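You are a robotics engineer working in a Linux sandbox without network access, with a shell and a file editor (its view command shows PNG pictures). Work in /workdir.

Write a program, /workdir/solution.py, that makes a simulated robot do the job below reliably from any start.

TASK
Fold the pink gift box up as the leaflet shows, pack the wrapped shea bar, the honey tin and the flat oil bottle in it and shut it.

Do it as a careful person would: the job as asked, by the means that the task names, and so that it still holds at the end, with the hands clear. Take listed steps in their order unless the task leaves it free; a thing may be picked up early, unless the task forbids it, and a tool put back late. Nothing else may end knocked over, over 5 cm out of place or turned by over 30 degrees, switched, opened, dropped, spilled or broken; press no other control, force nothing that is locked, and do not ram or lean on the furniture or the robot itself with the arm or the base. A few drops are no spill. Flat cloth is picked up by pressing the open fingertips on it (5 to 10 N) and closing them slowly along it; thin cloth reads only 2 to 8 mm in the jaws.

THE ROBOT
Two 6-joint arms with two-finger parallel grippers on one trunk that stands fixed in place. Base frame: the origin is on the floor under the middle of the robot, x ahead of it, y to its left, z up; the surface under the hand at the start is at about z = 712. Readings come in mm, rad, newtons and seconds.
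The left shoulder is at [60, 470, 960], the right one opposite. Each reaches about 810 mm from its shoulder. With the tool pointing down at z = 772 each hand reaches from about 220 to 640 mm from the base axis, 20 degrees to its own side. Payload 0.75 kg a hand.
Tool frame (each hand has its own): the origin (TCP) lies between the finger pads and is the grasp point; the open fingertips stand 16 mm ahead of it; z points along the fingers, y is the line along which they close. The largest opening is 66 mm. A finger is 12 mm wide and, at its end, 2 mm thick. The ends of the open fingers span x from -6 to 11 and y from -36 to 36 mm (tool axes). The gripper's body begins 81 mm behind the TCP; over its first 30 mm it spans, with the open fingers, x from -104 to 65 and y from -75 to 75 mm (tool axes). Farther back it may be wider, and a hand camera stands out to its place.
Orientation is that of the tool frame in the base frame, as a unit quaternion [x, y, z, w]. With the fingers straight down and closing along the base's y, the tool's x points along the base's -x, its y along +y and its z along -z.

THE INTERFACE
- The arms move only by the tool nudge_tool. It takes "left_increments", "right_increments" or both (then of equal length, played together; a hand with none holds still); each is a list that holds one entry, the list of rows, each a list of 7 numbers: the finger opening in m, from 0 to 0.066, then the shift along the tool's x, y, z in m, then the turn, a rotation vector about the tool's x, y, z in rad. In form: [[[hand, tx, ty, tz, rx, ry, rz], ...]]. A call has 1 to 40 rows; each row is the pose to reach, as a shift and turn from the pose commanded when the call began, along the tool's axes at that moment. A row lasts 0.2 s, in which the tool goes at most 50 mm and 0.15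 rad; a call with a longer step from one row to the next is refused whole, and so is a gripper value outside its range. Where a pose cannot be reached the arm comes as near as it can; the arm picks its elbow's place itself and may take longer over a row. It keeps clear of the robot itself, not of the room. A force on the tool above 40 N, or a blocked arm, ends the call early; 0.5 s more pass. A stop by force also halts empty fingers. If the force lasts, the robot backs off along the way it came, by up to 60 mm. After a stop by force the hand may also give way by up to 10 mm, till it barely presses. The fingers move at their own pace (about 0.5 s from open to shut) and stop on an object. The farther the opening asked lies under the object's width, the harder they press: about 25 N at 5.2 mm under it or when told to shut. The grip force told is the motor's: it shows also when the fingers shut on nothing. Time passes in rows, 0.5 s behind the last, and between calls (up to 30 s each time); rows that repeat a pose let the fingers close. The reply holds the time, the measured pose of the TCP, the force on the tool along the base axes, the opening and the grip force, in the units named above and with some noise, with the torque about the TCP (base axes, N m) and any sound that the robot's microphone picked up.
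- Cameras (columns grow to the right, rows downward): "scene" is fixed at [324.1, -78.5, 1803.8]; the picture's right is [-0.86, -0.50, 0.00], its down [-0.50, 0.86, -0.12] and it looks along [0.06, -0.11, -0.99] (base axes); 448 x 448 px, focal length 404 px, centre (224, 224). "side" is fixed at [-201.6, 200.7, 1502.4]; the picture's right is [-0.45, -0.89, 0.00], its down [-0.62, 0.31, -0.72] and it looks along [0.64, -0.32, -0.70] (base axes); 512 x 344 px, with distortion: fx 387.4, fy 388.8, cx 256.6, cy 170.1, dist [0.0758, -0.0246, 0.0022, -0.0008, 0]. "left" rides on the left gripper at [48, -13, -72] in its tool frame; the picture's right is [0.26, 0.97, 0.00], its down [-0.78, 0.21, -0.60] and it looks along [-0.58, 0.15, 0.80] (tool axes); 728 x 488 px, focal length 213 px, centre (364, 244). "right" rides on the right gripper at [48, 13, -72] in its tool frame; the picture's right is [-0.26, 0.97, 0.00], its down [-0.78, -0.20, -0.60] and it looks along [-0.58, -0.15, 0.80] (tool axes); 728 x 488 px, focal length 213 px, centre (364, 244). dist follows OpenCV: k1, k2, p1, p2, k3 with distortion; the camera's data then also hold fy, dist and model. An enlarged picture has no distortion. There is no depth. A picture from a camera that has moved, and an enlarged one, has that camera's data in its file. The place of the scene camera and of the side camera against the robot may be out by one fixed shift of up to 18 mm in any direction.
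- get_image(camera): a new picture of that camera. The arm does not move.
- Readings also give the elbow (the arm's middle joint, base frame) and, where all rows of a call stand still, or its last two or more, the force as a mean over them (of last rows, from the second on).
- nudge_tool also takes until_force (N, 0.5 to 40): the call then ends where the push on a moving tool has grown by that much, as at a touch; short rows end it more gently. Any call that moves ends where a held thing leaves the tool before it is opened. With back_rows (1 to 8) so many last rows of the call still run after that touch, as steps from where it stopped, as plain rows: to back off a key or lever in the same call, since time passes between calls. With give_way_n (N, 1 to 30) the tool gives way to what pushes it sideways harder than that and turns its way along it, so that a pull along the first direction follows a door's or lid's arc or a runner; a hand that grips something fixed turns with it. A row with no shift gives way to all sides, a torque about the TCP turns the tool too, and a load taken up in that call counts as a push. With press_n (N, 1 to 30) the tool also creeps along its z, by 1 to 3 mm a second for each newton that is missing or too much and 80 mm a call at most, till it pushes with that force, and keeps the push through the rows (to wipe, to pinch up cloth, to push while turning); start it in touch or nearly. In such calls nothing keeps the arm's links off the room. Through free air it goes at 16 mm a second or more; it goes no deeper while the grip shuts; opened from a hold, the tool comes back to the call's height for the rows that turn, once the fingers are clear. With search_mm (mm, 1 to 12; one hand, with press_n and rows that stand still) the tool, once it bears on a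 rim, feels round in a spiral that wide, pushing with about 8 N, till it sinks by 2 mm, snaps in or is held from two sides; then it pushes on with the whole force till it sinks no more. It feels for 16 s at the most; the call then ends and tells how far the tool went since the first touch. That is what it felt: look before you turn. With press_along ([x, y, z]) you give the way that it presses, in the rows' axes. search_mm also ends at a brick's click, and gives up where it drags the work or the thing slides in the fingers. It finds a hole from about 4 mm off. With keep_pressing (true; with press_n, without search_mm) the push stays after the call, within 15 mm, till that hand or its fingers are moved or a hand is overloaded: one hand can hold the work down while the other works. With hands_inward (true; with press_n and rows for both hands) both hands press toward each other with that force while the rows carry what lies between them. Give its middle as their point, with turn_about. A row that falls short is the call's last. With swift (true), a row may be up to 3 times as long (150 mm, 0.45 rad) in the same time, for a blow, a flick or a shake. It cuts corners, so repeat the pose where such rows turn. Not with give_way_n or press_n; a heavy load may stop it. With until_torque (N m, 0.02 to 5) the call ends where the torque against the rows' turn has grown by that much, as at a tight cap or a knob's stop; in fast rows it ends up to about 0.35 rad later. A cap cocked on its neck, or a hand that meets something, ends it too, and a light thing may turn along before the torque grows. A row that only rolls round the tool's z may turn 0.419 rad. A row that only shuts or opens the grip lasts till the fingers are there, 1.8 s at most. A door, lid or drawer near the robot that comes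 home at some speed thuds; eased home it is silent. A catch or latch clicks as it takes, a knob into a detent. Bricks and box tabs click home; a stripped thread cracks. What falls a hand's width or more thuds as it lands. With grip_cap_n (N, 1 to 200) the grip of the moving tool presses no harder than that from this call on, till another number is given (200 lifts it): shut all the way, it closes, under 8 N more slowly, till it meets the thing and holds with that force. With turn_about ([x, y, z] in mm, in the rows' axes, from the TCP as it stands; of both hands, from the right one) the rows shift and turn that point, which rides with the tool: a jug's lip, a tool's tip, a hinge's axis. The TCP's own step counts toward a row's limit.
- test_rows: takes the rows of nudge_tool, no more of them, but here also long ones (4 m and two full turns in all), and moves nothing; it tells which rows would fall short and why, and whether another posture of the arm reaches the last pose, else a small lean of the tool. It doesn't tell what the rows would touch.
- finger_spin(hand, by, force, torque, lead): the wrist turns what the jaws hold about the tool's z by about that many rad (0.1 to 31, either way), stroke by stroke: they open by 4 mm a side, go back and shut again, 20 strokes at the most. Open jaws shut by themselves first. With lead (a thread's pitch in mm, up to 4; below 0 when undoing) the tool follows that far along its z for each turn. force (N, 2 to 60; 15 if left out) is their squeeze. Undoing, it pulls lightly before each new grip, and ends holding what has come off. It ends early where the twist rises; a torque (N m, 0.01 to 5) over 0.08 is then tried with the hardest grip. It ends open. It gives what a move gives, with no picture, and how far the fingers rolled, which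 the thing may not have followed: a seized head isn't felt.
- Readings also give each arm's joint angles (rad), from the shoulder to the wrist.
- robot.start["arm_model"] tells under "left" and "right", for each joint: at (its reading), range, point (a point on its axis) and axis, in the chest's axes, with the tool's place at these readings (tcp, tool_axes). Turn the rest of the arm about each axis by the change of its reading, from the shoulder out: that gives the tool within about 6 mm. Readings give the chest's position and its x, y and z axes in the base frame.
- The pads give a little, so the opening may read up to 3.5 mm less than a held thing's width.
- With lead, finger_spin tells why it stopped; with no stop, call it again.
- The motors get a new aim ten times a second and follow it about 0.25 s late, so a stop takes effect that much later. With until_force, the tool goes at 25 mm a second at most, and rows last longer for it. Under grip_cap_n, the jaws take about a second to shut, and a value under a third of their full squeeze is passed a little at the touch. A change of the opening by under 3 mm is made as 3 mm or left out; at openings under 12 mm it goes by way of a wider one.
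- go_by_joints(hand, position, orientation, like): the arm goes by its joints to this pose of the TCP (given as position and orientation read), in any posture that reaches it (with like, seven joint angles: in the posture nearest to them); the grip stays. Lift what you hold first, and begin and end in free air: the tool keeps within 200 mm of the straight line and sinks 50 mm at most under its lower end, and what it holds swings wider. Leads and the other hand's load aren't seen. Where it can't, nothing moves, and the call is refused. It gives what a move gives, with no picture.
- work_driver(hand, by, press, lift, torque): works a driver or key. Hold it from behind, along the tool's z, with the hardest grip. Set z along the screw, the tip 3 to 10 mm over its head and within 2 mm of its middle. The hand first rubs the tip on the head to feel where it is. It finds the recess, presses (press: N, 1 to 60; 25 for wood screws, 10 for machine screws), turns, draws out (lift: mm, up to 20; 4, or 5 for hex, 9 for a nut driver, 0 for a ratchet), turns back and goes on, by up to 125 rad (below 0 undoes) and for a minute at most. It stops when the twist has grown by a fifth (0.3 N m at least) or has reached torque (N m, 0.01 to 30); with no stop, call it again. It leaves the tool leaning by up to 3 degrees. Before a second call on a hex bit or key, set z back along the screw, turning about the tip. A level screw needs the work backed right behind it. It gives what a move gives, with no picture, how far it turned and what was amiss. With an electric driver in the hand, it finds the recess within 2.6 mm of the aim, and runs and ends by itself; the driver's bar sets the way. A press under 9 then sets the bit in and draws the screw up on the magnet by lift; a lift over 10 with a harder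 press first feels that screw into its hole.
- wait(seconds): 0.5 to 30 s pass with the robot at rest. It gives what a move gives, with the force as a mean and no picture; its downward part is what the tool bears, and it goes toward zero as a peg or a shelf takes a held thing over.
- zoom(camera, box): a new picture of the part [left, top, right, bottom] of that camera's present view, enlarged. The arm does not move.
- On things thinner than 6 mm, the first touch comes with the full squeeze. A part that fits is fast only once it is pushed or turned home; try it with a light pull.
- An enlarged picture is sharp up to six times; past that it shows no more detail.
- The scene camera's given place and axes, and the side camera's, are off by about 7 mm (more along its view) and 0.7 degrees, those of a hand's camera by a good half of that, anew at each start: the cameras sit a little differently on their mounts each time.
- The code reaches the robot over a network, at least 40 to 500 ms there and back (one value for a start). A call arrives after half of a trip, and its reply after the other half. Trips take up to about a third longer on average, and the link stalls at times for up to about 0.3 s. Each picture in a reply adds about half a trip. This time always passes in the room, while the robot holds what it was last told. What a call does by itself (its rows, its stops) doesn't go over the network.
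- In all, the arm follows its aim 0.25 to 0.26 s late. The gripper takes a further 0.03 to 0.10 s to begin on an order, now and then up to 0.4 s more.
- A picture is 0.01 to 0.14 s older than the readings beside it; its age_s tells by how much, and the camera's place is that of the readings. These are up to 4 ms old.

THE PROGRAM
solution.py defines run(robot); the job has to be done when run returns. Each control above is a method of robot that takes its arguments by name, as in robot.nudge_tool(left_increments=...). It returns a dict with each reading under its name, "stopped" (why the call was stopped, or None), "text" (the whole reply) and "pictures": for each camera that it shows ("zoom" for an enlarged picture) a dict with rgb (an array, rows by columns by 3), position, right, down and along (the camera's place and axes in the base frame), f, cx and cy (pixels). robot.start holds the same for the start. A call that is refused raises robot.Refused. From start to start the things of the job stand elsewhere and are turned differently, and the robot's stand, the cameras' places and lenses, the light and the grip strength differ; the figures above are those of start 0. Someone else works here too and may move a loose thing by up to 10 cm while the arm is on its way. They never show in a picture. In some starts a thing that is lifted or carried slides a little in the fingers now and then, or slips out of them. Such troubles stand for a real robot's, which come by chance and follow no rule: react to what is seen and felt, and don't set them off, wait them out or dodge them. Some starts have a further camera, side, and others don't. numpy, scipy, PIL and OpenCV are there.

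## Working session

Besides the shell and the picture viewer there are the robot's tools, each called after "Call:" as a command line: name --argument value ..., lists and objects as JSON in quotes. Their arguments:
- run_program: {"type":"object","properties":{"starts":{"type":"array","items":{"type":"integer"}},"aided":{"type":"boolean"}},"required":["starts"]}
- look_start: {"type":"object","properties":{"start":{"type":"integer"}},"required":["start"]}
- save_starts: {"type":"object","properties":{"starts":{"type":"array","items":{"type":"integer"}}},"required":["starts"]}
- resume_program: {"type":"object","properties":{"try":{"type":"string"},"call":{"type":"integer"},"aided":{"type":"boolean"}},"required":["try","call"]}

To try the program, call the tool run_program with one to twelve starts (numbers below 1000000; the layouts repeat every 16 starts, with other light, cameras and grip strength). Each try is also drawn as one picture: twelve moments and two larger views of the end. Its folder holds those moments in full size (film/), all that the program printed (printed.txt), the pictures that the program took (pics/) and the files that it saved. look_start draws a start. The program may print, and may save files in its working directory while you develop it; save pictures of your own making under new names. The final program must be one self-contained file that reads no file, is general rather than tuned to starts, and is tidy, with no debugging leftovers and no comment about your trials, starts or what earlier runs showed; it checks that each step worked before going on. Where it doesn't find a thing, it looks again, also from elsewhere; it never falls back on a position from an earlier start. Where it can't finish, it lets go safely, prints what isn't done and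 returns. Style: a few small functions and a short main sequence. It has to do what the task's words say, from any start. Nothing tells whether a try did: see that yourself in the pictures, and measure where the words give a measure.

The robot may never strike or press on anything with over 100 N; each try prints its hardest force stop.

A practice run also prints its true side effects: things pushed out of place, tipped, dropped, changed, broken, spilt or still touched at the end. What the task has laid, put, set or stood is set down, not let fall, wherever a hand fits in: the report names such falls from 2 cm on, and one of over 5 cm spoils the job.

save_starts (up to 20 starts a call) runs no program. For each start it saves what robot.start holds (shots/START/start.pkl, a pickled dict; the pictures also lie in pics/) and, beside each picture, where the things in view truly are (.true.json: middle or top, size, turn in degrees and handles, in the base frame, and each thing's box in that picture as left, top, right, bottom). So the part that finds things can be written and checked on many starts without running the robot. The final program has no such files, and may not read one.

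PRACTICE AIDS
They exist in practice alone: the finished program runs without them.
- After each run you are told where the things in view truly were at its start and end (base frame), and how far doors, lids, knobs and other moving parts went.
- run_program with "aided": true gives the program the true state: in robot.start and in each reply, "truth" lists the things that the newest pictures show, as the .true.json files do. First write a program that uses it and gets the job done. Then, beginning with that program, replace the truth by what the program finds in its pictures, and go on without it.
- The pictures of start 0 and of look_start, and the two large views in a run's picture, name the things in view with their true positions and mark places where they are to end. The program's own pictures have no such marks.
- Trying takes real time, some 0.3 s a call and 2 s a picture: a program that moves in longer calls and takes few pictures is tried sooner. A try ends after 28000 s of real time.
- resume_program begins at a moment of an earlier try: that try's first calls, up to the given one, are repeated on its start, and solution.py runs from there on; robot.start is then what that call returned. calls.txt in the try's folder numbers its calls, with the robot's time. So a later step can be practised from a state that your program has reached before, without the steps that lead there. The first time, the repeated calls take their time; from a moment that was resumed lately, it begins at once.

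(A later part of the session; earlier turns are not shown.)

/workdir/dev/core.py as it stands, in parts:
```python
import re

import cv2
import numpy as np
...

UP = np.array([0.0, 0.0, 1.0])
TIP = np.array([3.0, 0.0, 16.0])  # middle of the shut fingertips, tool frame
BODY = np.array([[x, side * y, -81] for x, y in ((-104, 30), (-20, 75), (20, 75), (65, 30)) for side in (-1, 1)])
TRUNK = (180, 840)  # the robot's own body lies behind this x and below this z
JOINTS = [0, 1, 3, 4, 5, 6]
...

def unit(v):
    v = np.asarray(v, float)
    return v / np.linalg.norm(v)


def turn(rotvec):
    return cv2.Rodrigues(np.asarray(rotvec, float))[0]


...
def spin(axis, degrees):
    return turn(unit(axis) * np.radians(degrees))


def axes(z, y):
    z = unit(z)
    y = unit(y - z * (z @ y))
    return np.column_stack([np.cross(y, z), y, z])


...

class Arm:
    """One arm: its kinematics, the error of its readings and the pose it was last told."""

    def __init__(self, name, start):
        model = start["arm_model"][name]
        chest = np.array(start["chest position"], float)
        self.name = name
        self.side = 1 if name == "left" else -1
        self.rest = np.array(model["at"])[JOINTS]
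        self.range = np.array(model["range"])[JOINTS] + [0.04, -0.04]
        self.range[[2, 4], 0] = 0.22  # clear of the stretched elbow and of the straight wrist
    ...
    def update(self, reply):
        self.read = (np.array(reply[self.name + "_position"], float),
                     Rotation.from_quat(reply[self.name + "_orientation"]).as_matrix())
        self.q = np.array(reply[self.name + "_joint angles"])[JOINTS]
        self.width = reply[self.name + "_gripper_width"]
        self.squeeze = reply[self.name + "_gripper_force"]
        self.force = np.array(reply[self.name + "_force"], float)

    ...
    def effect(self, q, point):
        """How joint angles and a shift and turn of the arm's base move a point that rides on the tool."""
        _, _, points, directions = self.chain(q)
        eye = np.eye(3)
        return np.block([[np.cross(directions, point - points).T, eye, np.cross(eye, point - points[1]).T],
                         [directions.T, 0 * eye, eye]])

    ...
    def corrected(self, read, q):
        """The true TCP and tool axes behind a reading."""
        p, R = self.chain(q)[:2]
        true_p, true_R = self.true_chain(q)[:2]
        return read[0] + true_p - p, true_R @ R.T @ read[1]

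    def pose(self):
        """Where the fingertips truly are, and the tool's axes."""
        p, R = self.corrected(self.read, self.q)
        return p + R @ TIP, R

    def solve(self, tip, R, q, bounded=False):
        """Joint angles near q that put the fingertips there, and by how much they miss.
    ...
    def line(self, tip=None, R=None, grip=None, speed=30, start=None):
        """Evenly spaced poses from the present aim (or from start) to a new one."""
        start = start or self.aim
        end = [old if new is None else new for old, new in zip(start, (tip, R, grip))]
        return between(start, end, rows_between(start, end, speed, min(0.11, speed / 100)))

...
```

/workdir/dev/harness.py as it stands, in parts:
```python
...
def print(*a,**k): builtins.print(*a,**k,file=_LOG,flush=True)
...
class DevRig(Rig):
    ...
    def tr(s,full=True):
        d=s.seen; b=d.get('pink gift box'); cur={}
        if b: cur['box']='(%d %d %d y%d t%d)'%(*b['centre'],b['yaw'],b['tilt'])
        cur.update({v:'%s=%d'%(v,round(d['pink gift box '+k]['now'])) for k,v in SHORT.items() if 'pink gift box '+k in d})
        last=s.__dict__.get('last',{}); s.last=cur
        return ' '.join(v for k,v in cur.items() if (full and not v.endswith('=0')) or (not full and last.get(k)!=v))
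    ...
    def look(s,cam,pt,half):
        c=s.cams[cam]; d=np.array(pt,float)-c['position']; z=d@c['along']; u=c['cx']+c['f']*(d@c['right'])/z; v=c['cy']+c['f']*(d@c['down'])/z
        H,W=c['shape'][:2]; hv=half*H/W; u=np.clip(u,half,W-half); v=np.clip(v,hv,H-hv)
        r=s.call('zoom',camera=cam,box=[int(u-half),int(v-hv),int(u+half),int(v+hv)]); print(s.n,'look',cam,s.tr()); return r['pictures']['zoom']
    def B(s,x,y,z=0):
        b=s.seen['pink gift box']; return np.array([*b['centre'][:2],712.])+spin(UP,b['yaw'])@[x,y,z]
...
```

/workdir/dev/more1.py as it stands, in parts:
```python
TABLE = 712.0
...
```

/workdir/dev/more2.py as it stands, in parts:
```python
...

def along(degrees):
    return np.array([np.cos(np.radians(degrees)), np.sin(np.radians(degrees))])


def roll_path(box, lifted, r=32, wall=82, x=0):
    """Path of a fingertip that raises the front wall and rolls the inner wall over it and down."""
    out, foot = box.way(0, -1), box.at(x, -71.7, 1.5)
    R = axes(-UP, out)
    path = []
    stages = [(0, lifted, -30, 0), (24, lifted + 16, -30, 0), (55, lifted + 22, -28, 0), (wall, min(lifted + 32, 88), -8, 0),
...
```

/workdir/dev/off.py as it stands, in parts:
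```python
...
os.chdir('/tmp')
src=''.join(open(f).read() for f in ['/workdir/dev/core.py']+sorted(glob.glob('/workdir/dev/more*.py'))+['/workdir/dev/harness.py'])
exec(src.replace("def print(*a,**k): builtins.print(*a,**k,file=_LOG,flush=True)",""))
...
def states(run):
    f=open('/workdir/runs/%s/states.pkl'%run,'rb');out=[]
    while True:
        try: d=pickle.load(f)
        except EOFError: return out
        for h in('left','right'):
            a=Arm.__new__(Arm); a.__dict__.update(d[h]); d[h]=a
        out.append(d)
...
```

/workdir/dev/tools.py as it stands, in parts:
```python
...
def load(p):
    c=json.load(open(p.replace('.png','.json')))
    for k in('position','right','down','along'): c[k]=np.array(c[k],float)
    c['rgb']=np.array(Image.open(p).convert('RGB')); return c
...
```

```bash
cd /workdir; mkdir -p src; cat > src/c_box.py <<'E'


def mirrored(half):
    return half + [(-x, y) for x, y in half[::-1]]


def blank():
    """The panels of the flat blank: parent, a point of the crease, the way out from the crease, and outline."""
    panels = {
        "base": (None, None, None, mirrored([(86.5, -71.7), (86.5, 71.6)])),
        "front": ("base", (0, -71.7), (0, -1), mirrored([(87.5, -119.8), (87.5, -71.7)])),
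        "top": ("front", (0, -119.8), (0, -1), mirrored([(83.3, -126.7), (83.5, -119.8)])),
        "inner": ("top", (0, -126.7), (0, -1), mirrored(
            [(29.5, -172.5), (31, -175.5), (63.5, -175.5), (65, -172.5), (80.7, -172.5), (83.3, -126.7)])),
        "back": ("base", (0, 71.6), (0, 1), mirrored([(87.5, 71.6), (87.5, 119.5)])),
        "lid": ("back", (0, 119.5), (0, 1), mirrored([(83, 119.5), (83, 252.4)])),
        "flap": ("lid", (0, 252.4), (0, 1), mirrored([(77, 252.4), (66, 294.5)]))}
    for sx in (1, -1):
        def half(outline):
            return [(sx * x, y) for x, y in outline[::sx]]
        panels["side", sx] = ("base", (86.5 * sx, 0), (sx, 0), half([(86.5, -69), (134.8, -69), (134.8, 69), (86.5, 69)]))
        panels["ear", sx, -1] = (("side", sx), (0, -68), (0, -1), half(
            [(89.5, -128), (122.8, -128), (132.8, -108), (132.8, -68), (89.5, -68)]))
        panels["ear", sx, 1] = (("side", sx), (0, 68), (0, 1), half(
            [(89.5, 68), (132.8, 68), (132.8, 104.5), (122.8, 124.3), (89.5, 124.3)]))
        panels["wing", sx] = ("lid", (82.2 * sx, 0), (sx, 0), half(
            [(82.2, 126.5), (90, 129.5), (97, 134.5), (104, 141.5), (113, 155), (121.5, 170), (121.5, 232), (82.2, 247.5)]))
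    return panels


def rim(outline):
    """Points every 4 mm along an outline, with the outward direction at each."""
    rows = []
    for a, b in zip(np.array(outline), np.roll(outline, -1, 0)):
        along, length = unit(b - a), np.linalg.norm(b - a)
        rows += [(*(a + along * s), 0, along[1], -along[0], 0) for s in np.arange(2 + length % 4 / 2, length - 1.9, 4)]
    return np.array(rows)


PANELS = blank()
CREASES = list(PANELS)[1:]
RIMS = {name: rim(panel[3]) for name, panel in PANELS.items()}


class Box:
    """Place and folds of the box; its frame has x to its right, y to its back and its origin under the base's middle."""

    def __init__(self, x, y, yaw, angles=None):
        self.origin, self.yaw, self.R = np.array([x, y, TABLE]), yaw, spin(UP, yaw)
        self.angles = angles or dict.fromkeys(CREASES, 0.0)

    def at(self, x, y, z=0.0):
        return self.origin + self.R @ [x, y, z]

    def way(self, x, y, z=0.0):
        return self.R @ unit([x, y, z])

    def frames(self):
        """For each panel, the turn and shift that lead from the flat blank to the room, and the creases that carry it."""
        frames = {"base": (self.R, self.at(0, 0, CARD / 2), {})}
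        for name in CREASES:
            parent, point, out, _ = PANELS[name]
            R, shift, creases = frames[parent]
            point, axis = np.array([*point, 0]), np.array([out[1], -out[0], 0])
            fold = turn(axis * np.radians(self.angles[name]))
            frames[name] = (R @ fold, shift + R @ (point - fold @ point), {**creases, name: (shift + R @ point, R @ axis)})
        return frames

    def faces(self):
        """The corners of both faces of every panel."""
        return [np.array(PANELS[name][3]) @ R[:, :2].T + shift + side * CARD / 2 * R[:, 2]
                for name, (R, shift, _) in self.frames().items() for side in (-1, 1)]
E
cat > src/d_sight.py <<'E'


def drawn(outlines, shape):
    """A mask of what the outlines cover."""
    mask = np.zeros(shape, np.uint8)
    for outline in outlines:
        cv2.fillPoly(mask, [np.round((np.clip(outline, -9999, 9999) - 0.5) * 8).astype(np.int32)], 1, shift=3)
    return mask


def sample(image, pixels):
    return map_coordinates(image, [pixels[..., 1] - 0.5, pixels[..., 0] - 0.5], order=1, mode="nearest")


class View:
    """A picture, the place of its camera, and which of its pixels show card (1), table (-1) or neither."""

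    def __init__(self, picture, arm=None):
        self.rgb, self.f, self.centre = picture["rgb"], picture["f"], np.array([picture["cx"], picture["cy"]])
        self.given = np.array(picture["position"], float), np.column_stack([picture[k] for k in ("right", "down", "along")])
        self.arm, self.reading = arm, arm and (arm.read, arm.q)
        logs = np.log(cv2.GaussianBlur(self.rgb.astype(np.float32), (0, 0), 0.7) + 8)
        red, blue = logs[..., 0] - logs[..., 1], logs[..., 2] - logs[..., 1]
        self.light, self.pink = logs[..., 0], np.minimum(red + blue, 1.3 * red)
        self.free = 1 - drawn([FINGERS] if arm else [], red.shape)
        card = (self.pink > 0.14) & (self.light > np.log(55))
        table = (self.pink < 0.1) & (blue < 0) & (self.light > np.log(100)) & (self.rgb[..., 1] < 250)
        self.evidence = (card.astype(np.float32) - table) * self.free
        self.place(np.zeros(6))

    def place(self, slack):
        """Puts the camera where the arm's calibration and a further small shift and turn say it is."""
        self.position, self.axes = self.given
        if self.arm:
            (p, R), (true_p, self.tool) = self.reading[0], self.arm.corrected(*self.reading)
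            self.position = true_p + self.tool @ ((self.position - p) @ R + self.arm.error[12:15])
            self.axes = self.tool @ turn(self.arm.error[15:]) @ R.T @ self.axes
        self.position, self.axes = self.position + slack[:3], turn(slack[3:]) @ self.axes

    def project(self, points):
        ahead = (points - self.position) @ self.axes
        return self.centre + self.f * ahead[..., :2] / np.maximum(ahead[..., 2:], 5)

    def plan(self, image, middle, half, step, height):
        """An image as seen from straight above on a level plane; columns run along x and rows along y."""
        grid = np.arange(-half, half + step / 2, step)
        points = np.stack(np.broadcast_arrays(middle[0] + grid, middle[1] + grid[:, None], height), -1)
        pixels = (self.project(points) - 0.5).astype(np.float32)
        return cv2.remap(image, pixels[..., 0], pixels[..., 1], cv2.INTER_LINEAR)

    def shadow(self, box):
        return drawn([self.project(face) for face in box.faces()], self.pink.shape)

    def edges(self, pixels, normals, reach):
        """How far along each normal the card ends, and whether such an end was found."""
        steps = np.arange(-reach - 3, reach + 3.1, 0.5)
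        lines = pixels[:, None] + steps[:, None] * normals[:, None]
        pink, light, free = (sample(image, lines) for image in (self.pink, self.light, self.free))
        ends = (pink[:, :-12] > 0.14) & (pink[:, 12:] < 0.14) & (light[:, 12:] > light[:, :-12] - 0.6)
        slope = pink[:, 4:-8] - pink[:, 8:-4]
        merit = slope * ends * free[:, 12:] * free[:, :-12] / (1 + (steps[6:-6] / reach) ** 2 / 2)
        rows, best = np.arange(len(pixels)), np.clip(merit.argmax(1), 1, merit.shape[1] - 2)
        a, b, c = (slope[rows, best + k] for k in (-1, 0, 1))
        nudge = np.clip(0.25 * (a - c) / np.minimum(a - 2 * b + c, -1e-6), -0.5, 0.5)
        return steps[best + 6] + nudge, (merit[rows, best] > 0.05) & (best == merit.argmax(1))


class Tracker:
    """A Kalman filter over both arms' errors, the slack of the present camera, and the box's place and folds."""

    SLACK, PLACE, FOLDS = slice(36, 42), slice(42, 45), slice(45, None)

    def __init__(self, arms):
        self.state = np.zeros(45 + len(CREASES))
        self.parts = {arm: slice(18 * i, 18 * i + 18) for i, arm in enumerate(arms)}
        for arm, part in self.parts.items():
            arm.error = self.state[part]
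        arm_doubt = np.r_[np.radians([1, 1, 1, 2, 2, 2]), [4] * 3, [0.005] * 3, [4] * 3, [0.007] * 3]
        self.cov = np.diag(np.r_[arm_doubt, arm_doubt, [1] * 9, [0.3] * len(CREASES)] ** 2)

    @property
    def box(self):
        return Box(*self.state[self.PLACE], dict(zip(CREASES, self.state[self.FOLDS])))

    def assume(self, part, value, doubt):
        """Replaces what is known about some entries of the state."""
        index = np.atleast_1d(np.arange(len(self.state))[45 + CREASES.index(part) if part in CREASES else part])
        self.cov[index], self.cov[:, index] = 0, 0
        self.state[index], self.cov[index, index] = value, np.square(doubt)

    def search(self, view, yaws):
        """Finds the box anywhere on the table, at one of these turns."""
        middle, box, found = np.array([380, -60]), self.box, []
        seen = view.plan(view.evidence, middle, 600, 3, TABLE)
        for yaw in yaws:
            faces = [(view.position + (face - view.position) * (TABLE - view.position[2]) / (face[:, 2:] - view.position[2]))
                     for face in Box(*box.origin[:2], yaw, box.angles).faces()]
            shape = drawn([(face - box.origin)[:, :2] / 3 + 110.5 for face in faces], (221, 221))
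            _, score, _, at = cv2.minMaxLoc(cv2.matchTemplate(seen, shape.astype(np.float32), cv2.TM_CCORR))
            found.append((score, *(middle - 270 + 3 * np.array(at)), yaw))
        self.assume(self.PLACE, max(found)[1:], [20, 20, 4])

    def scan(self, view, name, low, high):
        """Finds roughly how far one crease is folded."""
        box, angles, scores = self.box, np.arange(low, high + 1, 3.0), []
        for box.angles[name] in angles:
            scores.append(cv2.mean(view.evidence * view.shadow(box))[0])
        self.assume(name, angles[np.argmax(scores)], 15)

    def outline(self, view):
        """Pixels of the box's outline, the outward normal at each, and how the state moves them along it."""
        box, rows = self.box, []
        covered = view.shadow(box)
        for name, (R, shift, creases) in box.frames().items():
            points = RIMS[name][:, :3] @ R.T + shift + np.sign((view.position - shift) @ R[:, 2]) * CARD / 2 * R[:, 2]
            out = RIMS[name][:, 3:] @ R.T
            across = np.cross(np.cross(out, R[:, 2]), points - view.position)
            across *= np.sign((across * out).sum(1, keepdims=True)) / np.linalg.norm(across @ view.axes[:, :2], axis=1)[:, None]
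            depth = (points - view.position) @ view.axes[:, 2]
            pull = across * view.f / np.maximum(depth, 5)[:, None]
            J = np.zeros((len(points), len(self.state)))
            J[:, self.SLACK] = -np.c_[pull, np.cross(points - view.position, pull)]
            J[:, self.PLACE] = np.c_[pull[:, :2], np.radians(np.cross(points - box.origin, pull)[:, 2])]
            for crease, (point, axis) in creases.items():
                J[:, 45 + CREASES.index(crease)] = np.radians(np.cross(points - point, pull) @ axis)
            rows.append((view.project(points), across @ view.axes[:, :2], J, np.linalg.norm(pull, axis=1), depth))
        pixels, normals, J, scale, depth = map(np.concatenate, zip(*rows))
        if view.arm:
            J[:, self.parts[view.arm]] = J[:, self.SLACK] @ np.c_[
                view.arm.effect(view.reading[1], view.position), np.kron(np.eye(2), view.tool)]
        keep = (depth > 30) & (pixels > 4).all(1) & (pixels < np.array(covered.shape[::-1]) - 4).all(1)
        keep &= sample(view.free, pixels) > 0
        for beyond in (2 + 2.5 * scale, 4 + 4 * scale):
            keep &= sample(covered, pixels + beyond[:, None] * normals) == 0
        return pixels[keep], normals[keep], J[keep], scale[keep]

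    def fit(self, view):
        """Fits the state to the card's edges; keeps the result and returns True if the picture bears it out."""
        self.assume(self.SLACK, 0, np.repeat([0.5, 0.002] if view.arm else [10, 0.012], 3))
        prior, known = self.state.copy(), np.linalg.inv(self.cov)
        for reach in (30, 20, 20, 12, 8, 5, 4, 3, 3):
            view.place(self.state[self.SLACK])
            pixels, normals, J, scale = self.outline(view)
            if len(pixels) < 40:
                break
            misses, found = view.edges(pixels, normals, reach)
            weights = found / (1 + (5 * misses / reach) ** 2) / (max(reach / 4, 1) ** 2 + scale ** 2)
            information = known + J.T @ (J * weights[:, None])
            self.state += np.linalg.solve(information, J.T @ (weights * misses) + known @ (prior - self.state))
        else:
            view.place(self.state[self.SLACK])
            covered = view.shadow(self.box)
            inside = view.evidence[covered > 0]
            around = view.evidence[cv2.dilate(covered, np.ones((17, 17))) > cv2.dilate(covered, np.ones((5, 5)))]
            self.quality = (found & (abs(misses) < 1.5)).sum(), len(found), (inside < 0).sum() / max(1, (inside > 0).sum()), (around > 0).mean(), np.median(abs(misses[found]))
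            if self.quality[0] > 40 and self.quality[2] < 0.3 and self.quality[3] < 0.05:
                self.cov = np.linalg.inv(information)
                return True
        self.state[:] = prior
        view.place(np.zeros(6))
        return False
E
cat > /tmp/a.py <<'E'
import pickle,numpy as np,cv2,glob,sys
A={'left':[],'right':[]}
for run in sorted(glob.glob('runs/056*')):
    data,st=pickle.load(open(f'{run}/data.pkl','rb'))
    for d in data:
        if d['tag']=='box': A[d['cam']].append(d['pic']['rgb'][...,0])
F=np.array([(367,196),(240,250),(205,300),(160,440),(0,440),(0,488),(728,488),(728,440),(568,440),(523,300),(488,250),(361,196)])
im=np.hstack([cv2.polylines(np.mean(A[k],0).astype(np.uint8),[F],1,255) for k in A])
cv2.imwrite('/tmp/m.png',im)
E
python3 /tmp/a.py
```

```text
(no output)
```

View /tmp/m.png

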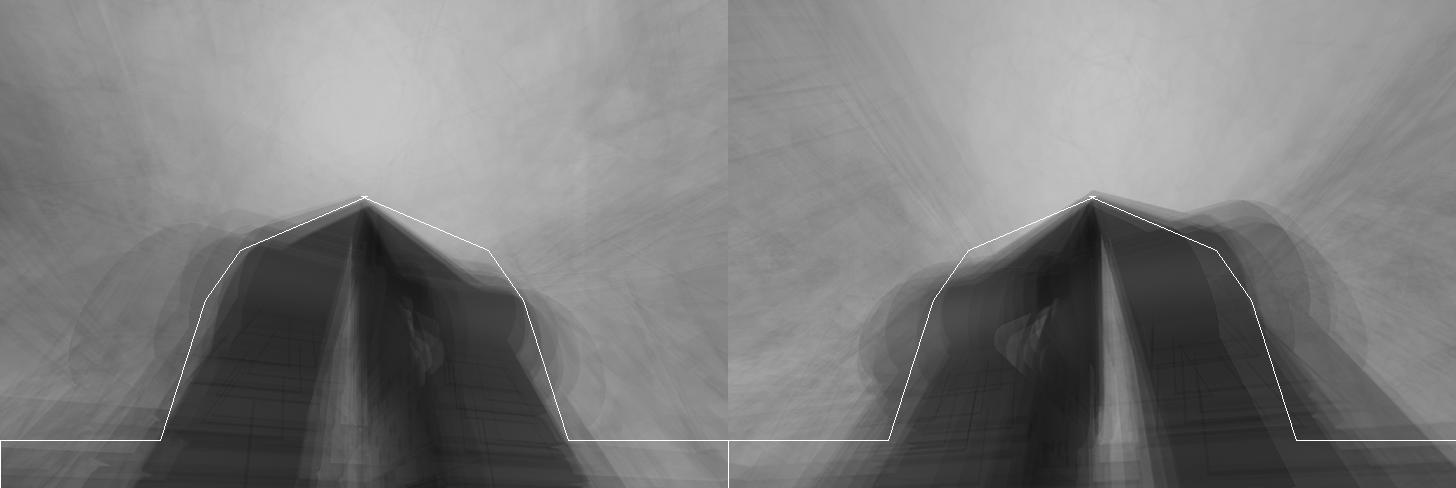

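```bash
cd /workdir; python3 - <<'E'
s=open('dev/core.py').read()
i=s.index('\n\nclass Arm:')
head=s[:i].replace("import re\n\n","").replace("UP = np.array([0.0, 0.0, 1.0])\n","UP = np.array([0.0, 0.0, 1.0])\nTABLE = 712.0\nCARD = 3.0\n")
head=head.replace("\n\n\ndef unit",'''
FINGERS = np.array([(364, 184), (170, 212), (90, 330), (60, 420), (0, 420), (0, 488),  # hidden in a hand's picture
                    (728, 488), (728, 420), (668, 420), (638, 330), (558, 212)])


def unit''',1)
open('src/a_head.py','w').write(head)
open('src/b_arm.py','w').write(s[i:])
E
cat > dev/off2.py <<'E'
import sys,os,pickle,glob
exec(''.join(open(f).read() for f in sorted(glob.glob('/workdir/src/*.py'))))
np.set_printoptions(precision=1, suppress=True, linewidth=220)
def overlay(T,v,scale=1):
    im=v.rgb.copy(); px,n,J,sc=T.outline(v); m,f=v.edges(px,n,3)
    im=cv2.resize(im,None,fx=scale,fy=scale)
    for p,ok in zip(px,f): cv2.circle(im,tuple((p*scale).astype(int).tolist()),1,(0,255,0) if ok else (0,0,255),-1)
    return im
E
cat > /tmp/a.py <<'E'
exec(open('/workdir/dev/off2.py').read())
import time
for run in sorted(glob.glob('runs/056*')):
    data,st=pickle.load(open(f'{run}/data.pkl','rb'))
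    arms={h:Arm(h,st) for h in('left','right')}; T=Tracker(arms.values()); b=data[0]['truth']['pink gift box']; tb=np.array([*b['centre'][:2],b['yaw']])
    t0=time.time(); v=View(data[1]['pic']); T.assume(T.PLACE,[380,-60,0],100); T.search(v,range(0,360,4)); ok=T.fit(v)
    err=lambda:(T.state[T.PLACE]-tb+180)%360-180
    print(run[9:],'scene',ok,err(),np.array(T.quality)*[1,1,100,100,10],'%.1fs'%(time.time()-t0)); q=[];inn=[]
    for d in data:
        if d['tag']!='box': continue
        a=arms[d['cam']]; a.update(d['reply']); v=View(d['pic'],a); p0=a.pose()[0]-T.box.origin; ok=T.fit(v); q.append('%s%d/%d:%.1f'%('' if ok else 'FAIL',T.quality[0],T.quality[1],T.quality[4])); inn.append(np.linalg.norm(a.pose()[0]-T.box.origin-p0))
    print('  ',' '.join(q)); print('  ',err(),'inn',np.array(inn),'cam',arms['left'].error[12:15],arms['right'].error[12:15],'%.1fs'%(time.time()-t0))
E
python3 /tmp/a.py
```

```text
start0 scene True [  2.4 -11.7  -0.1] [258.  345.    0.6   0.7   1.8] 0.9sTraceback (most recent call last):
  File "/tmp/a.py", line 11, in <module>
    a=arms[d['cam']]; a.update(d['reply']); v=View(d['pic'],a); p0=a.pose()[0]-T.box.origin; ok=T.fit(v); q.append('%s%d/%d:%.1f'%('' if ok else 'FAIL',T.quality[0],T.quality[1],T.quality[4])); inn.append(np.linalg.norm(a.pose()[0]-T.box.origin-p0))
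                      ~~~~~~~~^^^^^^^^^^^^
  File "<string>", line 88, in update
KeyError: 'left_position'
```

```bash
cd /workdir; cat > dev/conv.py <<'E'
import pickle,glob,numpy as np
for run in sorted(glob.glob('/workdir/runs/056*')):
    data,st=pickle.load(open(f'{run}/data.pkl','rb')); S=[]
    f=open(run+'/states.pkl','rb')
    while True:
        try: S.append(pickle.load(f))
        except EOFError: break
    for d in data:
        s=[s for s in S if s['clock']<=d['reply'].get('clock',1e9)][-1] if 'clock' in d['reply'] else None
        if d['cam']=='scene': continue
        s=min(S,key=lambda s:np.linalg.norm(s[d['cam']]['read'][0]+s[d['cam']]['read'][1]@[48,-13 if d['cam']=='left' else 13,-72]-d['pic']['position'])+np.linalg.norm(s[d['cam']]['read'][1]@[-.58,0,.8]-d['pic']['along']))
        d['read'],d['q']=s[d['cam']]['read'],s[d['cam']]['q']
        e=(d['pic']['position']-d['read'][0])@d['read'][1]
    print(run[-8:],d['reply'],e,d['pic']['age_s'],np.column_stack([d['pic'][k] for k in('right','down','along')]).T@d['read'][1] if run.endswith('t9') else '')
    pickle.dump((data,st),open(f'{run}/data.pkl','wb'))
E
python3 dev/conv.py | tail -5; sed -i 's/a.update(d\[.reply.\]);/a.read,a.q=d["read"],d["q"];/' /tmp/a.py; python3 /tmp/a.py
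```

```text
6_start6 {'stopped': None, 'taken': ''} [ 48.26440577  12.28331208 -72.75834921] 0.036 
6_start8 {'stopped': None, 'taken': ''} [ 48.80376841  12.3996826  -72.37188722] 0.034 
6_start9 {'stopped': None, 'taken': ''} [ 48.57174795  12.31997661 -72.36458718] 0.046 [[-0.26028304  0.9655803   0.00225904]
 [-0.77457237 -0.2074249  -0.5974315 ]
 [-0.57653727 -0.15725276  0.80183013]]
start0 scene True [  2.4 -11.7  -0.1] [258.  345.    0.6   0.7   1.8] 0.8s
   149/184:0.2 100/154:0.1 168/170:0.2 95/161:0.1 FAIL78/122:0.2 61/117:0.1 84/147:0.2 103/165:0.4 68/119:0.1 130/210:0.1 FAIL111/147:0.2 143/152:0.1
   [-2.1  1.2 -0.3] inn [ 7.1  3.8  2.3  0.6  0.   0.1 11.4  6.6  1.3  0.8  0.   0.4] cam [ 1.4 -3.5 -2.8] [ 0.5 -2.4 -3.8] 2.2s
start1 scene True [ 5.5 15.   0.6] [337.  344.    1.6   0.    1.7] 0.8s
   227/230:0.1 119/119:0.1 133/137:0.1 149/150:0.2 118/120:0.1 185/196:0.3 167/172:0.2 198/200:0.2 186/188:0.2 FAIL138/146:0.2 169/173:0.1 123/133:0.2 121/122:0.2
   [ 2.9 -1.1  0.6] inn [17.1  4.6  1.1  0.8  0.6  0.5  0.4 14.6 10.9  0.   0.7  1.7  0.2] cam [0.8 3.3 0.4] [-0.8  4.2 -0.4] 2.3s
start11 scene True [-12.5 -13.1  -0.1] [336.  343.    1.6   0.    1.6] 0.8s
   142/145:0.2 185/187:0.2 148/152:0.1 217/224:0.3 119/124:0.3 153/164:0.2 163/168:0.2 108/108:0.1 FAIL106/112:0.1 152/153:0.1 161/163:0.2 146/149:0.2
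   [-4.  -2.8  0.4] inn [5.7 5.3 3.4 1.1 0.5 0.3 7.9 5.3 0.  3.  1.2 0.8] cam [ 3.3 -0.4 -7.5] [-3.   1.5  1.1] 2.2s
start12 scene True [ -5.5 -16.5  -0.5] [219.  341.    0.5   0.    1.3] 0.8s
   127/140:0.1 119/189:0.2 136/157:0.2 89/196:0.2 85/104:0.1 80/141:0.1 158/201:0.1 64/138:0.1 102/143:0.1 77/131:0.1 136/155:0.2 104/137:0.2
   [-7.3 -1.2 -0.3] inn [ 8.  11.5  0.3  0.4  0.1  0.1 15.3  3.4  3.4  0.7  0.3  0.2] cam [ 0.1  2.  -0.6] [-0.7 -6.  -0.5] 2.2s
start13 scene True [10.6 -8.9 -0.8] [330.  342.    1.7   0.2   1.9] 0.8s
   196/212:0.3 151/155:0.2 151/154:0.3 128/130:0.2 117/137:0.3 112/113:0.3 140/142:0.2 165/179:0.2 131/150:0.1 196/206:0.3 118/118:0.2 146/152:0.2
   [-4.6 -3.8 -0.6] inn [10.8  9.1  2.7  0.5  1.   0.2 10.2  2.7  3.5  0.4  0.4  0.3] cam [ 0.5 -3.4  1. ] [-5.5 -3.8  0.1] 2.2s
start2 scene True [ 1.6 11.4 -0.3] [341.  342.    1.    0.    1.5] 0.8s
   172/173:0.1 214/215:0.2 141/143:0.2 168/169:0.2 115/117:0.1 112/113:0.1 139/142:0.2 138/149:0.2 110/116:0.2 194/198:0.1 137/141:0.2 141/144:0.1
   [-2.6  0.4 -0.4] inn [13.7  5.4  0.9  1.   0.6  0.2  6.9  5.9  0.8  0.4  0.1  0.1] cam [ 2.9  0.9 -4.6] [-2.4 -5.1  2.8] 2.2s
start4 scene True [1.1 3.3 0.7] [340.  342.    2.2   0.    1.4] 0.8s
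   184/185:0.1 146/148:0.2 175/179:0.1 141/143:0.1 134/135:0.1 108/109:0.1 143/145:0.2 179/186:0.2 141/148:0.1 204/213:0.2 119/120:0.2 148/152:0.2
   [3.1 0.  0.2] inn [9.2 7.7 2.  1.  1.4 0.5 5.8 3.3 3.2 0.5 0.6 0.2] cam [-3.8  3.9  4.8] [-4.3 -3.6 -2.2] 2.2s
start6 scene True [-2.2 15.5 -0.1] [263.  344.    0.9   1.7   1.4] 0.8s
   125/141:0.2 145/175:0.2 141/145:0.1 FAIL149/223:0.3 103/114:0.1 FAIL93/148:0.1 177/207:0.1 FAIL87/132:0.2 97/149:0.1 133/139:0.1 164/167:0.3 136/137:0.2
   [2.1 0.2 0.5] inn [11.5  8.4  1.3  0.   1.2  0.   3.7  0.   1.6  2.1  0.5  0.6] cam [-1.   4.7 -3.3] [ 0.1 -1.6 -1.9] 2.0s
start8 scene True [4.2 9.7 0.3] [306.  342.    2.3   0.    1.9] 0.8s
   171/172:0.1 130/131:0.2 121/122:0.1 173/184:0.1 170/174:0.1 152/177:0.2 214/226:0.1 127/158:0.1 108/146:0.1 147/147:0.1 137/141:0.2 117/118:0.2
   [ 2.2  1.5 -0.1] inn [9.1 5.6 1.  0.7 0.5 0.4 9.  1.6 0.6 0.6 0.2 0.1] cam [ 3.9 -0.1 -4.4] [-1.6 -1.8  0.9] 2.1s
start9 scene True [2.4 8.9 0.6] [252.  343.    0.7   0.    2. ] 0.8s
   147/149:0.1 150/195:0.1 143/145:0.1 FAIL145/205:0.2 99/99:0.1 107/132:0.2 156/190:0.2 98/123:0.3 79/129:0.2 FAIL132/156:0.2 204/212:0.2 143/150:0.2
   [ 5.6 -0.   0.4] inn [5.6 9.1 0.3 0.  0.2 0.6 8.7 6.4 1.7 0.  1.4 0.4] cam [ 2.3 -1.3 -0.7] [ 0.3 -1.4 -2.1] 2.0s
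```

```bash
cd /workdir; cat > /tmp/a.py <<'E'
exec(open('/workdir/dev/off2.py').read())
ims=[];pl=[]
for run in sorted(glob.glob('runs/056*')):
    data,st=pickle.load(open(f'{run}/data.pkl','rb'))
    arms={h:Arm(h,st) for h in('left','right')}; T=Tracker(arms.values())
    v=View(data[1]['pic']); T.assume(T.PLACE,[380,-60,0],100); T.search(v,range(0,360,4)); ok=T.fit(v)
    w=View(data[0]['pic']); T.fit(w); p=w.plan(w.rgb,(400,0),640,4,712)[:,60:260].copy()
    for x in(100,200,700): cv2.line(p,((x+240)//4-60,0),((x+240)//4-60,400),(0,255,0))
    pl.append(p)
    for d in data:
        if d['tag']!='box': continue
        a=arms[d['cam']]; a.read,a.q=d['read'],d['q']; v=View(d['pic'],a)
        if not T.fit(v):
            print(run,np.array(T.quality)*[1,1,100,100,10]); im=overlay(T,v); im[(v.evidence>0)&(v.shadow(T.box)==0)]=(255,0,0); ims.append(cv2.resize(im,(400,268),interpolation=cv2.INTER_AREA))
cv2.imwrite('/tmp/m.png',np.vstack([np.hstack(ims[:4]),np.hstack(ims[4:8]),np.hstack(pl[:8])])[...,::-1])
E
python3 /tmp/a.py
```

```text
runs/056_start0 [ 78.  122.    0.5   5.4   2.1]
runs/056_start0 [113.  147.    0.3   9.2   1.7]
runs/056_start1 [136.  144.    0.2   7.5   1.6]
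runs/056_start11 [106.  112.    0.3  11.5   1.4]
runs/056_start6 [149.  223.    0.3   6.6   3.1]
runs/056_start6 [ 93.  148.    0.2   5.3   1.5]
runs/056_start6 [ 86.  132.    0.4  15.8   2.4]
runs/056_start9 [145.  205.    0.6   7.2   1.6]
runs/056_start9 [133.  156.    0.1   6.7   2. ]
```

View /tmp/m.png

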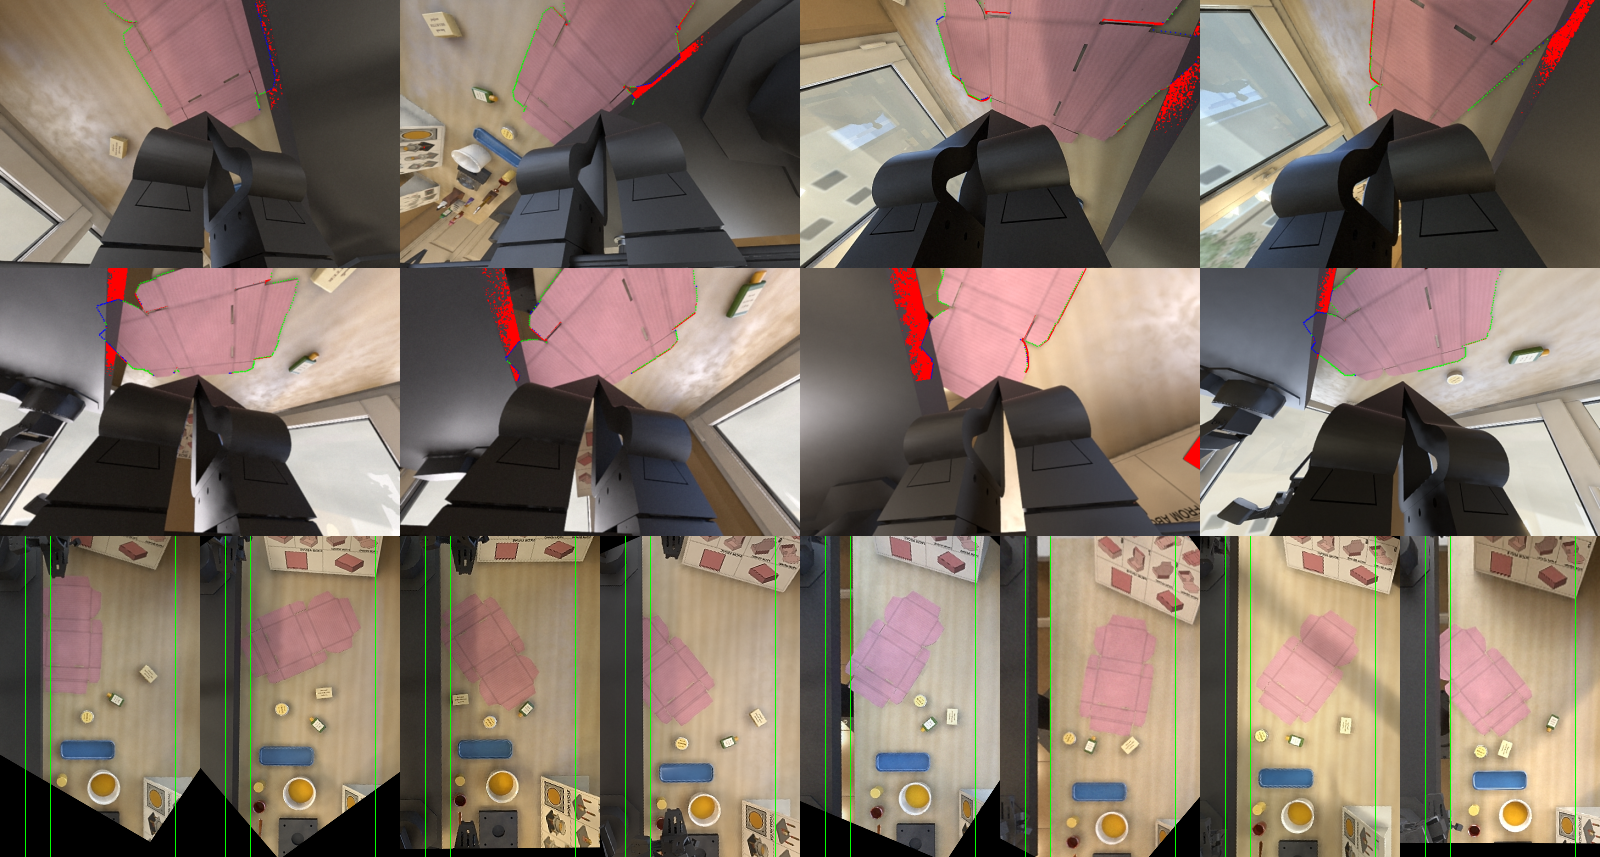

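```bash
cd /workdir; sed -i 's/self.quality\[2\] < 0.3 and self.quality\[3\] < 0.05/self.quality[2] < 0.25 and self.quality[3] < 0.2/; s/(self.light > np.log(55))/(self.light > np.log(70))/' src/d_sight.py; cat > /tmp/a.py <<'E'
exec(open('/workdir/dev/off2.py').read())
NAMES=('wrapped shea bar','honey tin','flat oil bottle'); rows={n:[[],[]] for n in NAMES}; keep=[]
for run in sorted(glob.glob('runs/056*')):
    data,st=pickle.load(open(f'{run}/data.pkl','rb'))
    arms={h:Arm(h,st) for h in('left','right')}; T=Tracker(arms.values())
    v=View(data[1]['pic']); T.assume(T.PLACE,[380,-60,0],100); T.search(v,range(0,360,4)); ok=T.fit(v); V=[]
    for d in data:
        if d['cam']=='scene': continue
        a=arms[d['cam']]; a.read,a.q=d['read'],d['q']; v=View(d['pic'],a); V.append((d['tag'],v))
        if d['tag']=='box' and not T.fit(v): print('fail')
    s=View(data[2]['pic']); T.fit(s); tr=data[-1]['truth']; b=tr['pink gift box']; B=T.box; TB=Box(*b['centre'][:2],b['yaw'])
    for tag,v in V:
        v.place(np.zeros(6))
        if tag in NAMES:
            t=tr[tag]; c=B.at(*((np.array(t['centre'])-TB.origin)@TB.R)); yaw=t['yaw']+B.yaw-TB.yaw; h=t['foot_top_z'][1]
            for k,w in enumerate((v,s)):
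                p=w.plan(w.rgb,c,75,.5,h); M=cv2.getRotationMatrix2D((150,150),yaw,1); p=cv2.warpAffine(p,M,(301,301))[50:251,50:251][::-1]
                rows[tag][k].append(p)
                keep.append((run,tag,w.arm is not None,{k:x for k,x in w.__dict__.items() if k in('rgb','f','centre','position','axes','free')},c,yaw))
im=np.vstack([np.hstack([cv2.resize(p,(150,150),interpolation=cv2.INTER_AREA) for p in r[:10]+[np.mean(r,0).astype(np.uint8)]]) for n in NAMES for r in rows[n]])
cv2.imwrite('/tmp/m.png',im[...,::-1]); pickle.dump(keep,open('/tmp/items.pkl','wb')); pickle.dump({n:np.mean(rows[n][0],0) for n in NAMES},open('/tmp/mean.pkl','wb'))
E
python3 /tmp/a.py
```

```text
(no output)
```

View /tmp/m.png

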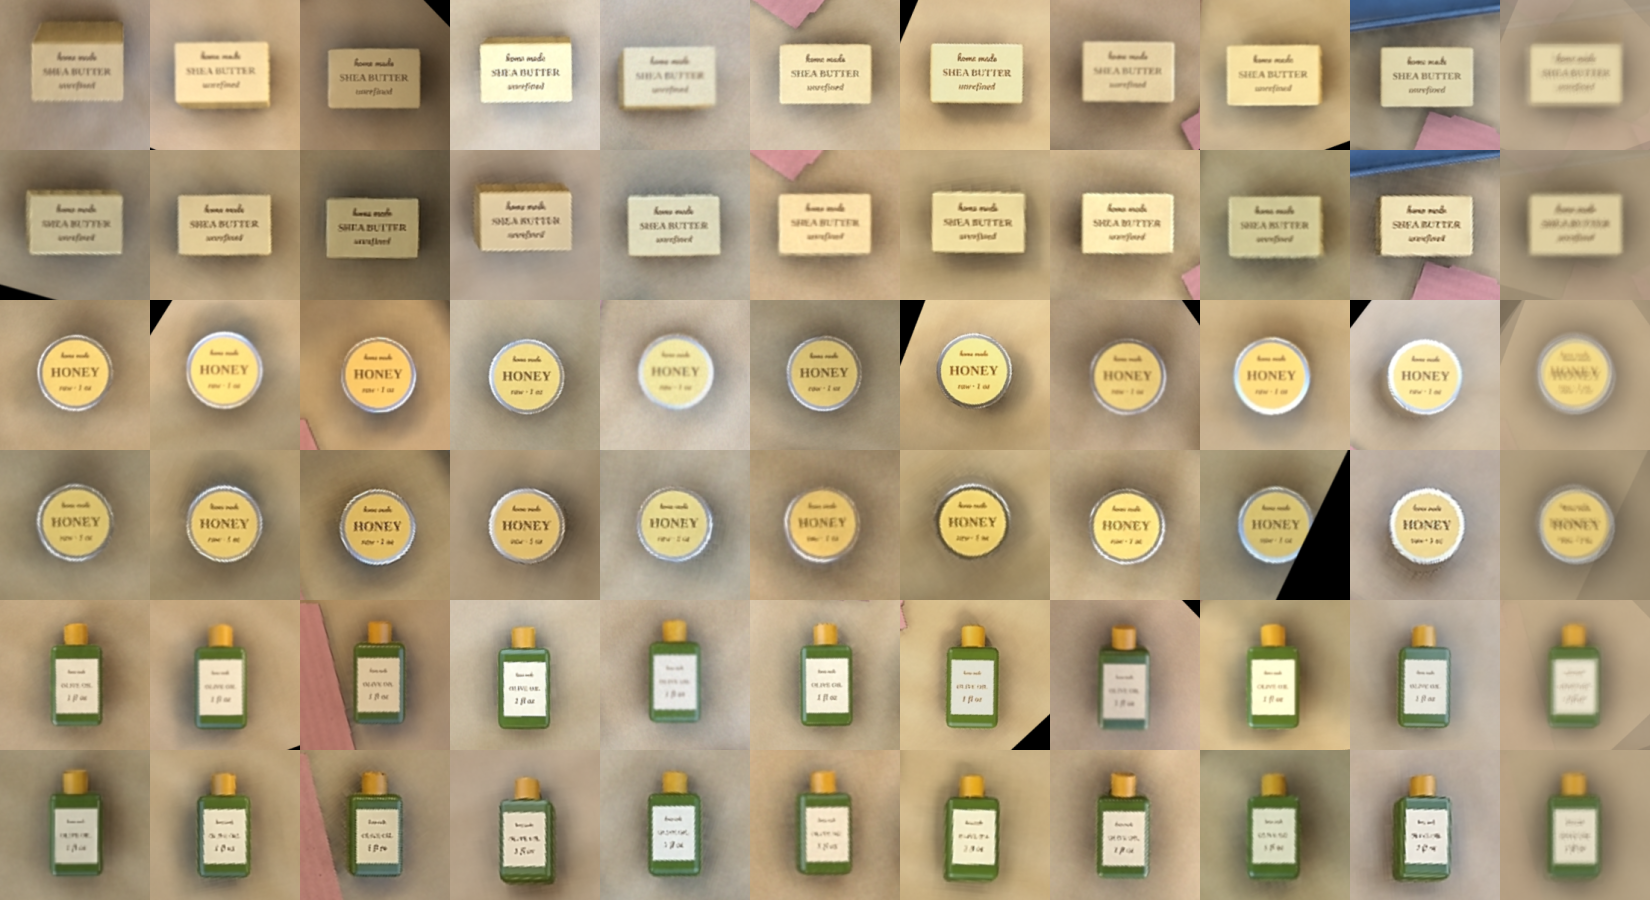

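```bash
cd /workdir; cat > src/e_items.py <<'E'


def oblong(left, right, low, high):
    return np.array([(left, low), (right, low), (right, high), (left, high)], float)


def disc(radius):
    return radius * np.array([along(a) for a in range(0, 360, 10)])


def tones(rgb):
    """Brightness and yellowness, in a form that the strength of the light only shifts."""
    logs = np.log(np.float32(rgb) + 20)
    return np.dstack([logs[..., 1], logs[..., 1] - logs[..., 2]])


class Item:
    """A thing to pack: how its top looks (x runs across the grip), its slot in the box, and where it was last seen."""

    def __init__(self, name, slot, symmetry, outline, *patches):
        self.name, self.slot, self.symmetry, self.outline, self.patches = name, slot, symmetry, outline, patches
        self.width, self.place, self.yaw = np.ptp(outline[:, 0]), None, 0.0

    def likeness(self, yaw, step):
        half = int((np.linalg.norm(self.outline, axis=1).max() + 2) / step)
        rgb = np.full((6 * half + 3, 6 * half + 3, 3), (150, 133, 108), np.float32)
        for outline, colour in self.patches:
            rgb[drawn([(outline @ spin(UP, yaw)[:2, :2].T / step + half + 0.5) * 3], rgb.shape[:2]) > 0] = colour
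        return cv2.GaussianBlur(tones(cv2.resize(rgb, (2 * half + 1,) * 2, interpolation=cv2.INTER_AREA)), (0, 0), 1 / step)

    def match(self, view, middle, half, step, yaws):
        """The best likeness in a square of the table: its score, place and turn."""
        seen = tones(view.plan(view.rgb, middle, half, step, TABLE + 21))
        seen, found = cv2.GaussianBlur(seen, (0, 0), 1 / step), []
        for yaw in yaws:
            likeness = self.likeness(yaw, step)
            _, score, _, at = cv2.minMaxLoc(cv2.matchTemplate(seen, likeness, cv2.TM_CCOEFF_NORMED))
            found.append((score, *(middle[:2] - half + step * (np.array(at) + len(likeness) // 2)), yaw))
        score, x, y, yaw = max(found)
        return score, np.array([x, y]), yaw

    def find(self, view, middle, half):
        """Looks for the thing around a point; notes where it lies if it is there."""
        _, place, yaw = self.match(view, middle, half, 2, range(0, self.symmetry, 10))
        self.score, place, yaw = self.match(view, place, 48, 0.75, yaw + np.arange(-8, 9, 2)[:self.symmetry])
        if self.score > 0.55:
            self.place, self.yaw = place, yaw
        return self.score > 0.55


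def gifts():
    bar, tin, bottle, ink = oblong(-20, 20, -31, 31), disc(25.5), oblong(-18, 18, -35, 35), (165, 150, 110)
    return [
        Item("honey tin", (0, -30), 1, tin, (tin, (175, 170, 165)), (disc(22.5), (220, 190, 105)), (disc(13), (200, 170, 95))),
        Item("flat oil bottle", (-43, 20), 360, bottle, (oblong(-17.5, 17.5, -35, 20), (70, 100, 50)),
             (oblong(-14, 14, -26, 11), (205, 200, 175)), (oblong(-8, 8, 21, 35), (195, 145, 50))),
        Item("wrapped shea bar", (41, 23), 180, bar, (bar, (215, 200, 155)), (oblong(-2.5, 2.5, -26, 26), ink),
             (oblong(7, 11, -15, 15), ink), (oblong(-11, -7, -15, 15), ink))]
E
python3 - <<'E'
s=open('/workdir/src/a_head.py').read()
s=s.replace('''def turn(rotvec):''','''def along(degrees):
    return np.array([np.cos(np.radians(degrees)), np.sin(np.radians(degrees))])


def azimuth(v):
    return np.degrees(np.arctan2(v[1], v[0]))


def turn(rotvec):''')
open('/workdir/src/a_head.py','w').write(s)
E
cat > /tmp/a.py <<'E'
exec(open('/workdir/dev/off2.py').read())
import time
K=pickle.load(open('/tmp/items.pkl','rb')); G={i.name:i for i in gifts()}
np.set_printoptions(precision=2)
for n,it in G.items():
  for hand in(1,0):
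    E=[];t0=time.time()
    for run,tag,h,vd,c,yaw in K:
        if tag!=n or h!=hand: continue
        v=View.__new__(View); v.__dict__.update(vd); it.place=np.zeros(2)
        it.find(v,c if hand else np.array([440,40]),140 if hand else 300); s=it.score; dy=(it.yaw-yaw+(90 if 'bar' in n else 0)+it.symmetry/2)%it.symmetry-it.symmetry/2
        e=(it.place-c[:2])@spin(UP,yaw)[:2,:2]
        # best false match: paint the item out
        v.rgb=v.rgb.copy(); m=drawn([v.project(np.c_[disc(50)+c[:2],np.full(36,725)])],v.rgb.shape[:2]); v.rgb=cv2.inpaint(v.rgb,m,3,cv2.INPAINT_TELEA)
        it.find(v,c if hand else np.array([440,40]),140 if hand else 300)
        E.append((s,it.score,*e,dy))
    E=np.array(E); print(n,'hand' if hand else 'scene','%.2fs'%((time.time()-t0)/20)); print(' true',E[:,0],'\n false',E[:,1],'\n err',E[:,2:].mean(0),abs(E[:,2:]).max(0))
E
python3 /tmp/a.py
```

```text
honey tin hand 0.02s
 true [0.87 0.91 0.88 0.88 0.87 0.86 0.66 0.84 0.89 0.85] 
 false [0.34 0.37 0.42 0.33 0.35 0.39 0.36 0.38 0.31 0.34] 
 err [ 0.11  0.68 -0.03] [2.08 3.52 0.43]
honey tin scene 0.03s
 true [0.89 0.9  0.85 0.85 0.87 0.88 0.76 0.82 0.53 0.83] 
 false [0.4  0.39 0.44 0.45 0.42 0.5  0.45 0.45 0.39 0.39] 
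 err [-18.4   61.79  -0.03] [184.74 615.23   0.43]
flat oil bottle hand 0.14s
 true [0.84 0.82 0.77 0.84 0.83 0.85 0.79 0.7  0.76 0.73] 
 false [0.31 0.31 0.31 0.28 0.35 0.27 0.28 0.26 0.27 0.33] 
 err [-0.27 -0.21  0.47] [3.14 2.34 1.65]
flat oil bottle scene 0.44s
 true [0.81 0.81 0.7  0.72 0.88 0.84 0.87 0.79 0.82 0.65] 
 false [0.36 0.39 0.37 0.38 0.38 0.39 0.42 0.39 0.4  0.38] 
 err [-0.53 -0.44  1.27] [1.98 4.21 3.57]
wrapped shea bar hand 0.11s
 true [0.64 0.85 0.76 0.73 0.77 0.8  0.7  0.84 0.83 0.82] 
 false [0.45 0.46 0.45 0.44 0.47 0.46 0.44 0.43 0.42 0.45] 
 err [0.01 0.72 0.17] [3.28 2.82 1.65]
wrapped shea bar scene 0.30s
 true [0.84 0.85 0.83 0.73 0.88 0.89 0.84 0.85 0.85 0.85] 
 false [0.55 0.51 0.55 0.55 0.62 0.49 0.57 0.53 0.52 0.57] 
 err [0.46 0.31 0.17] [2.77 2.77 1.65]
```

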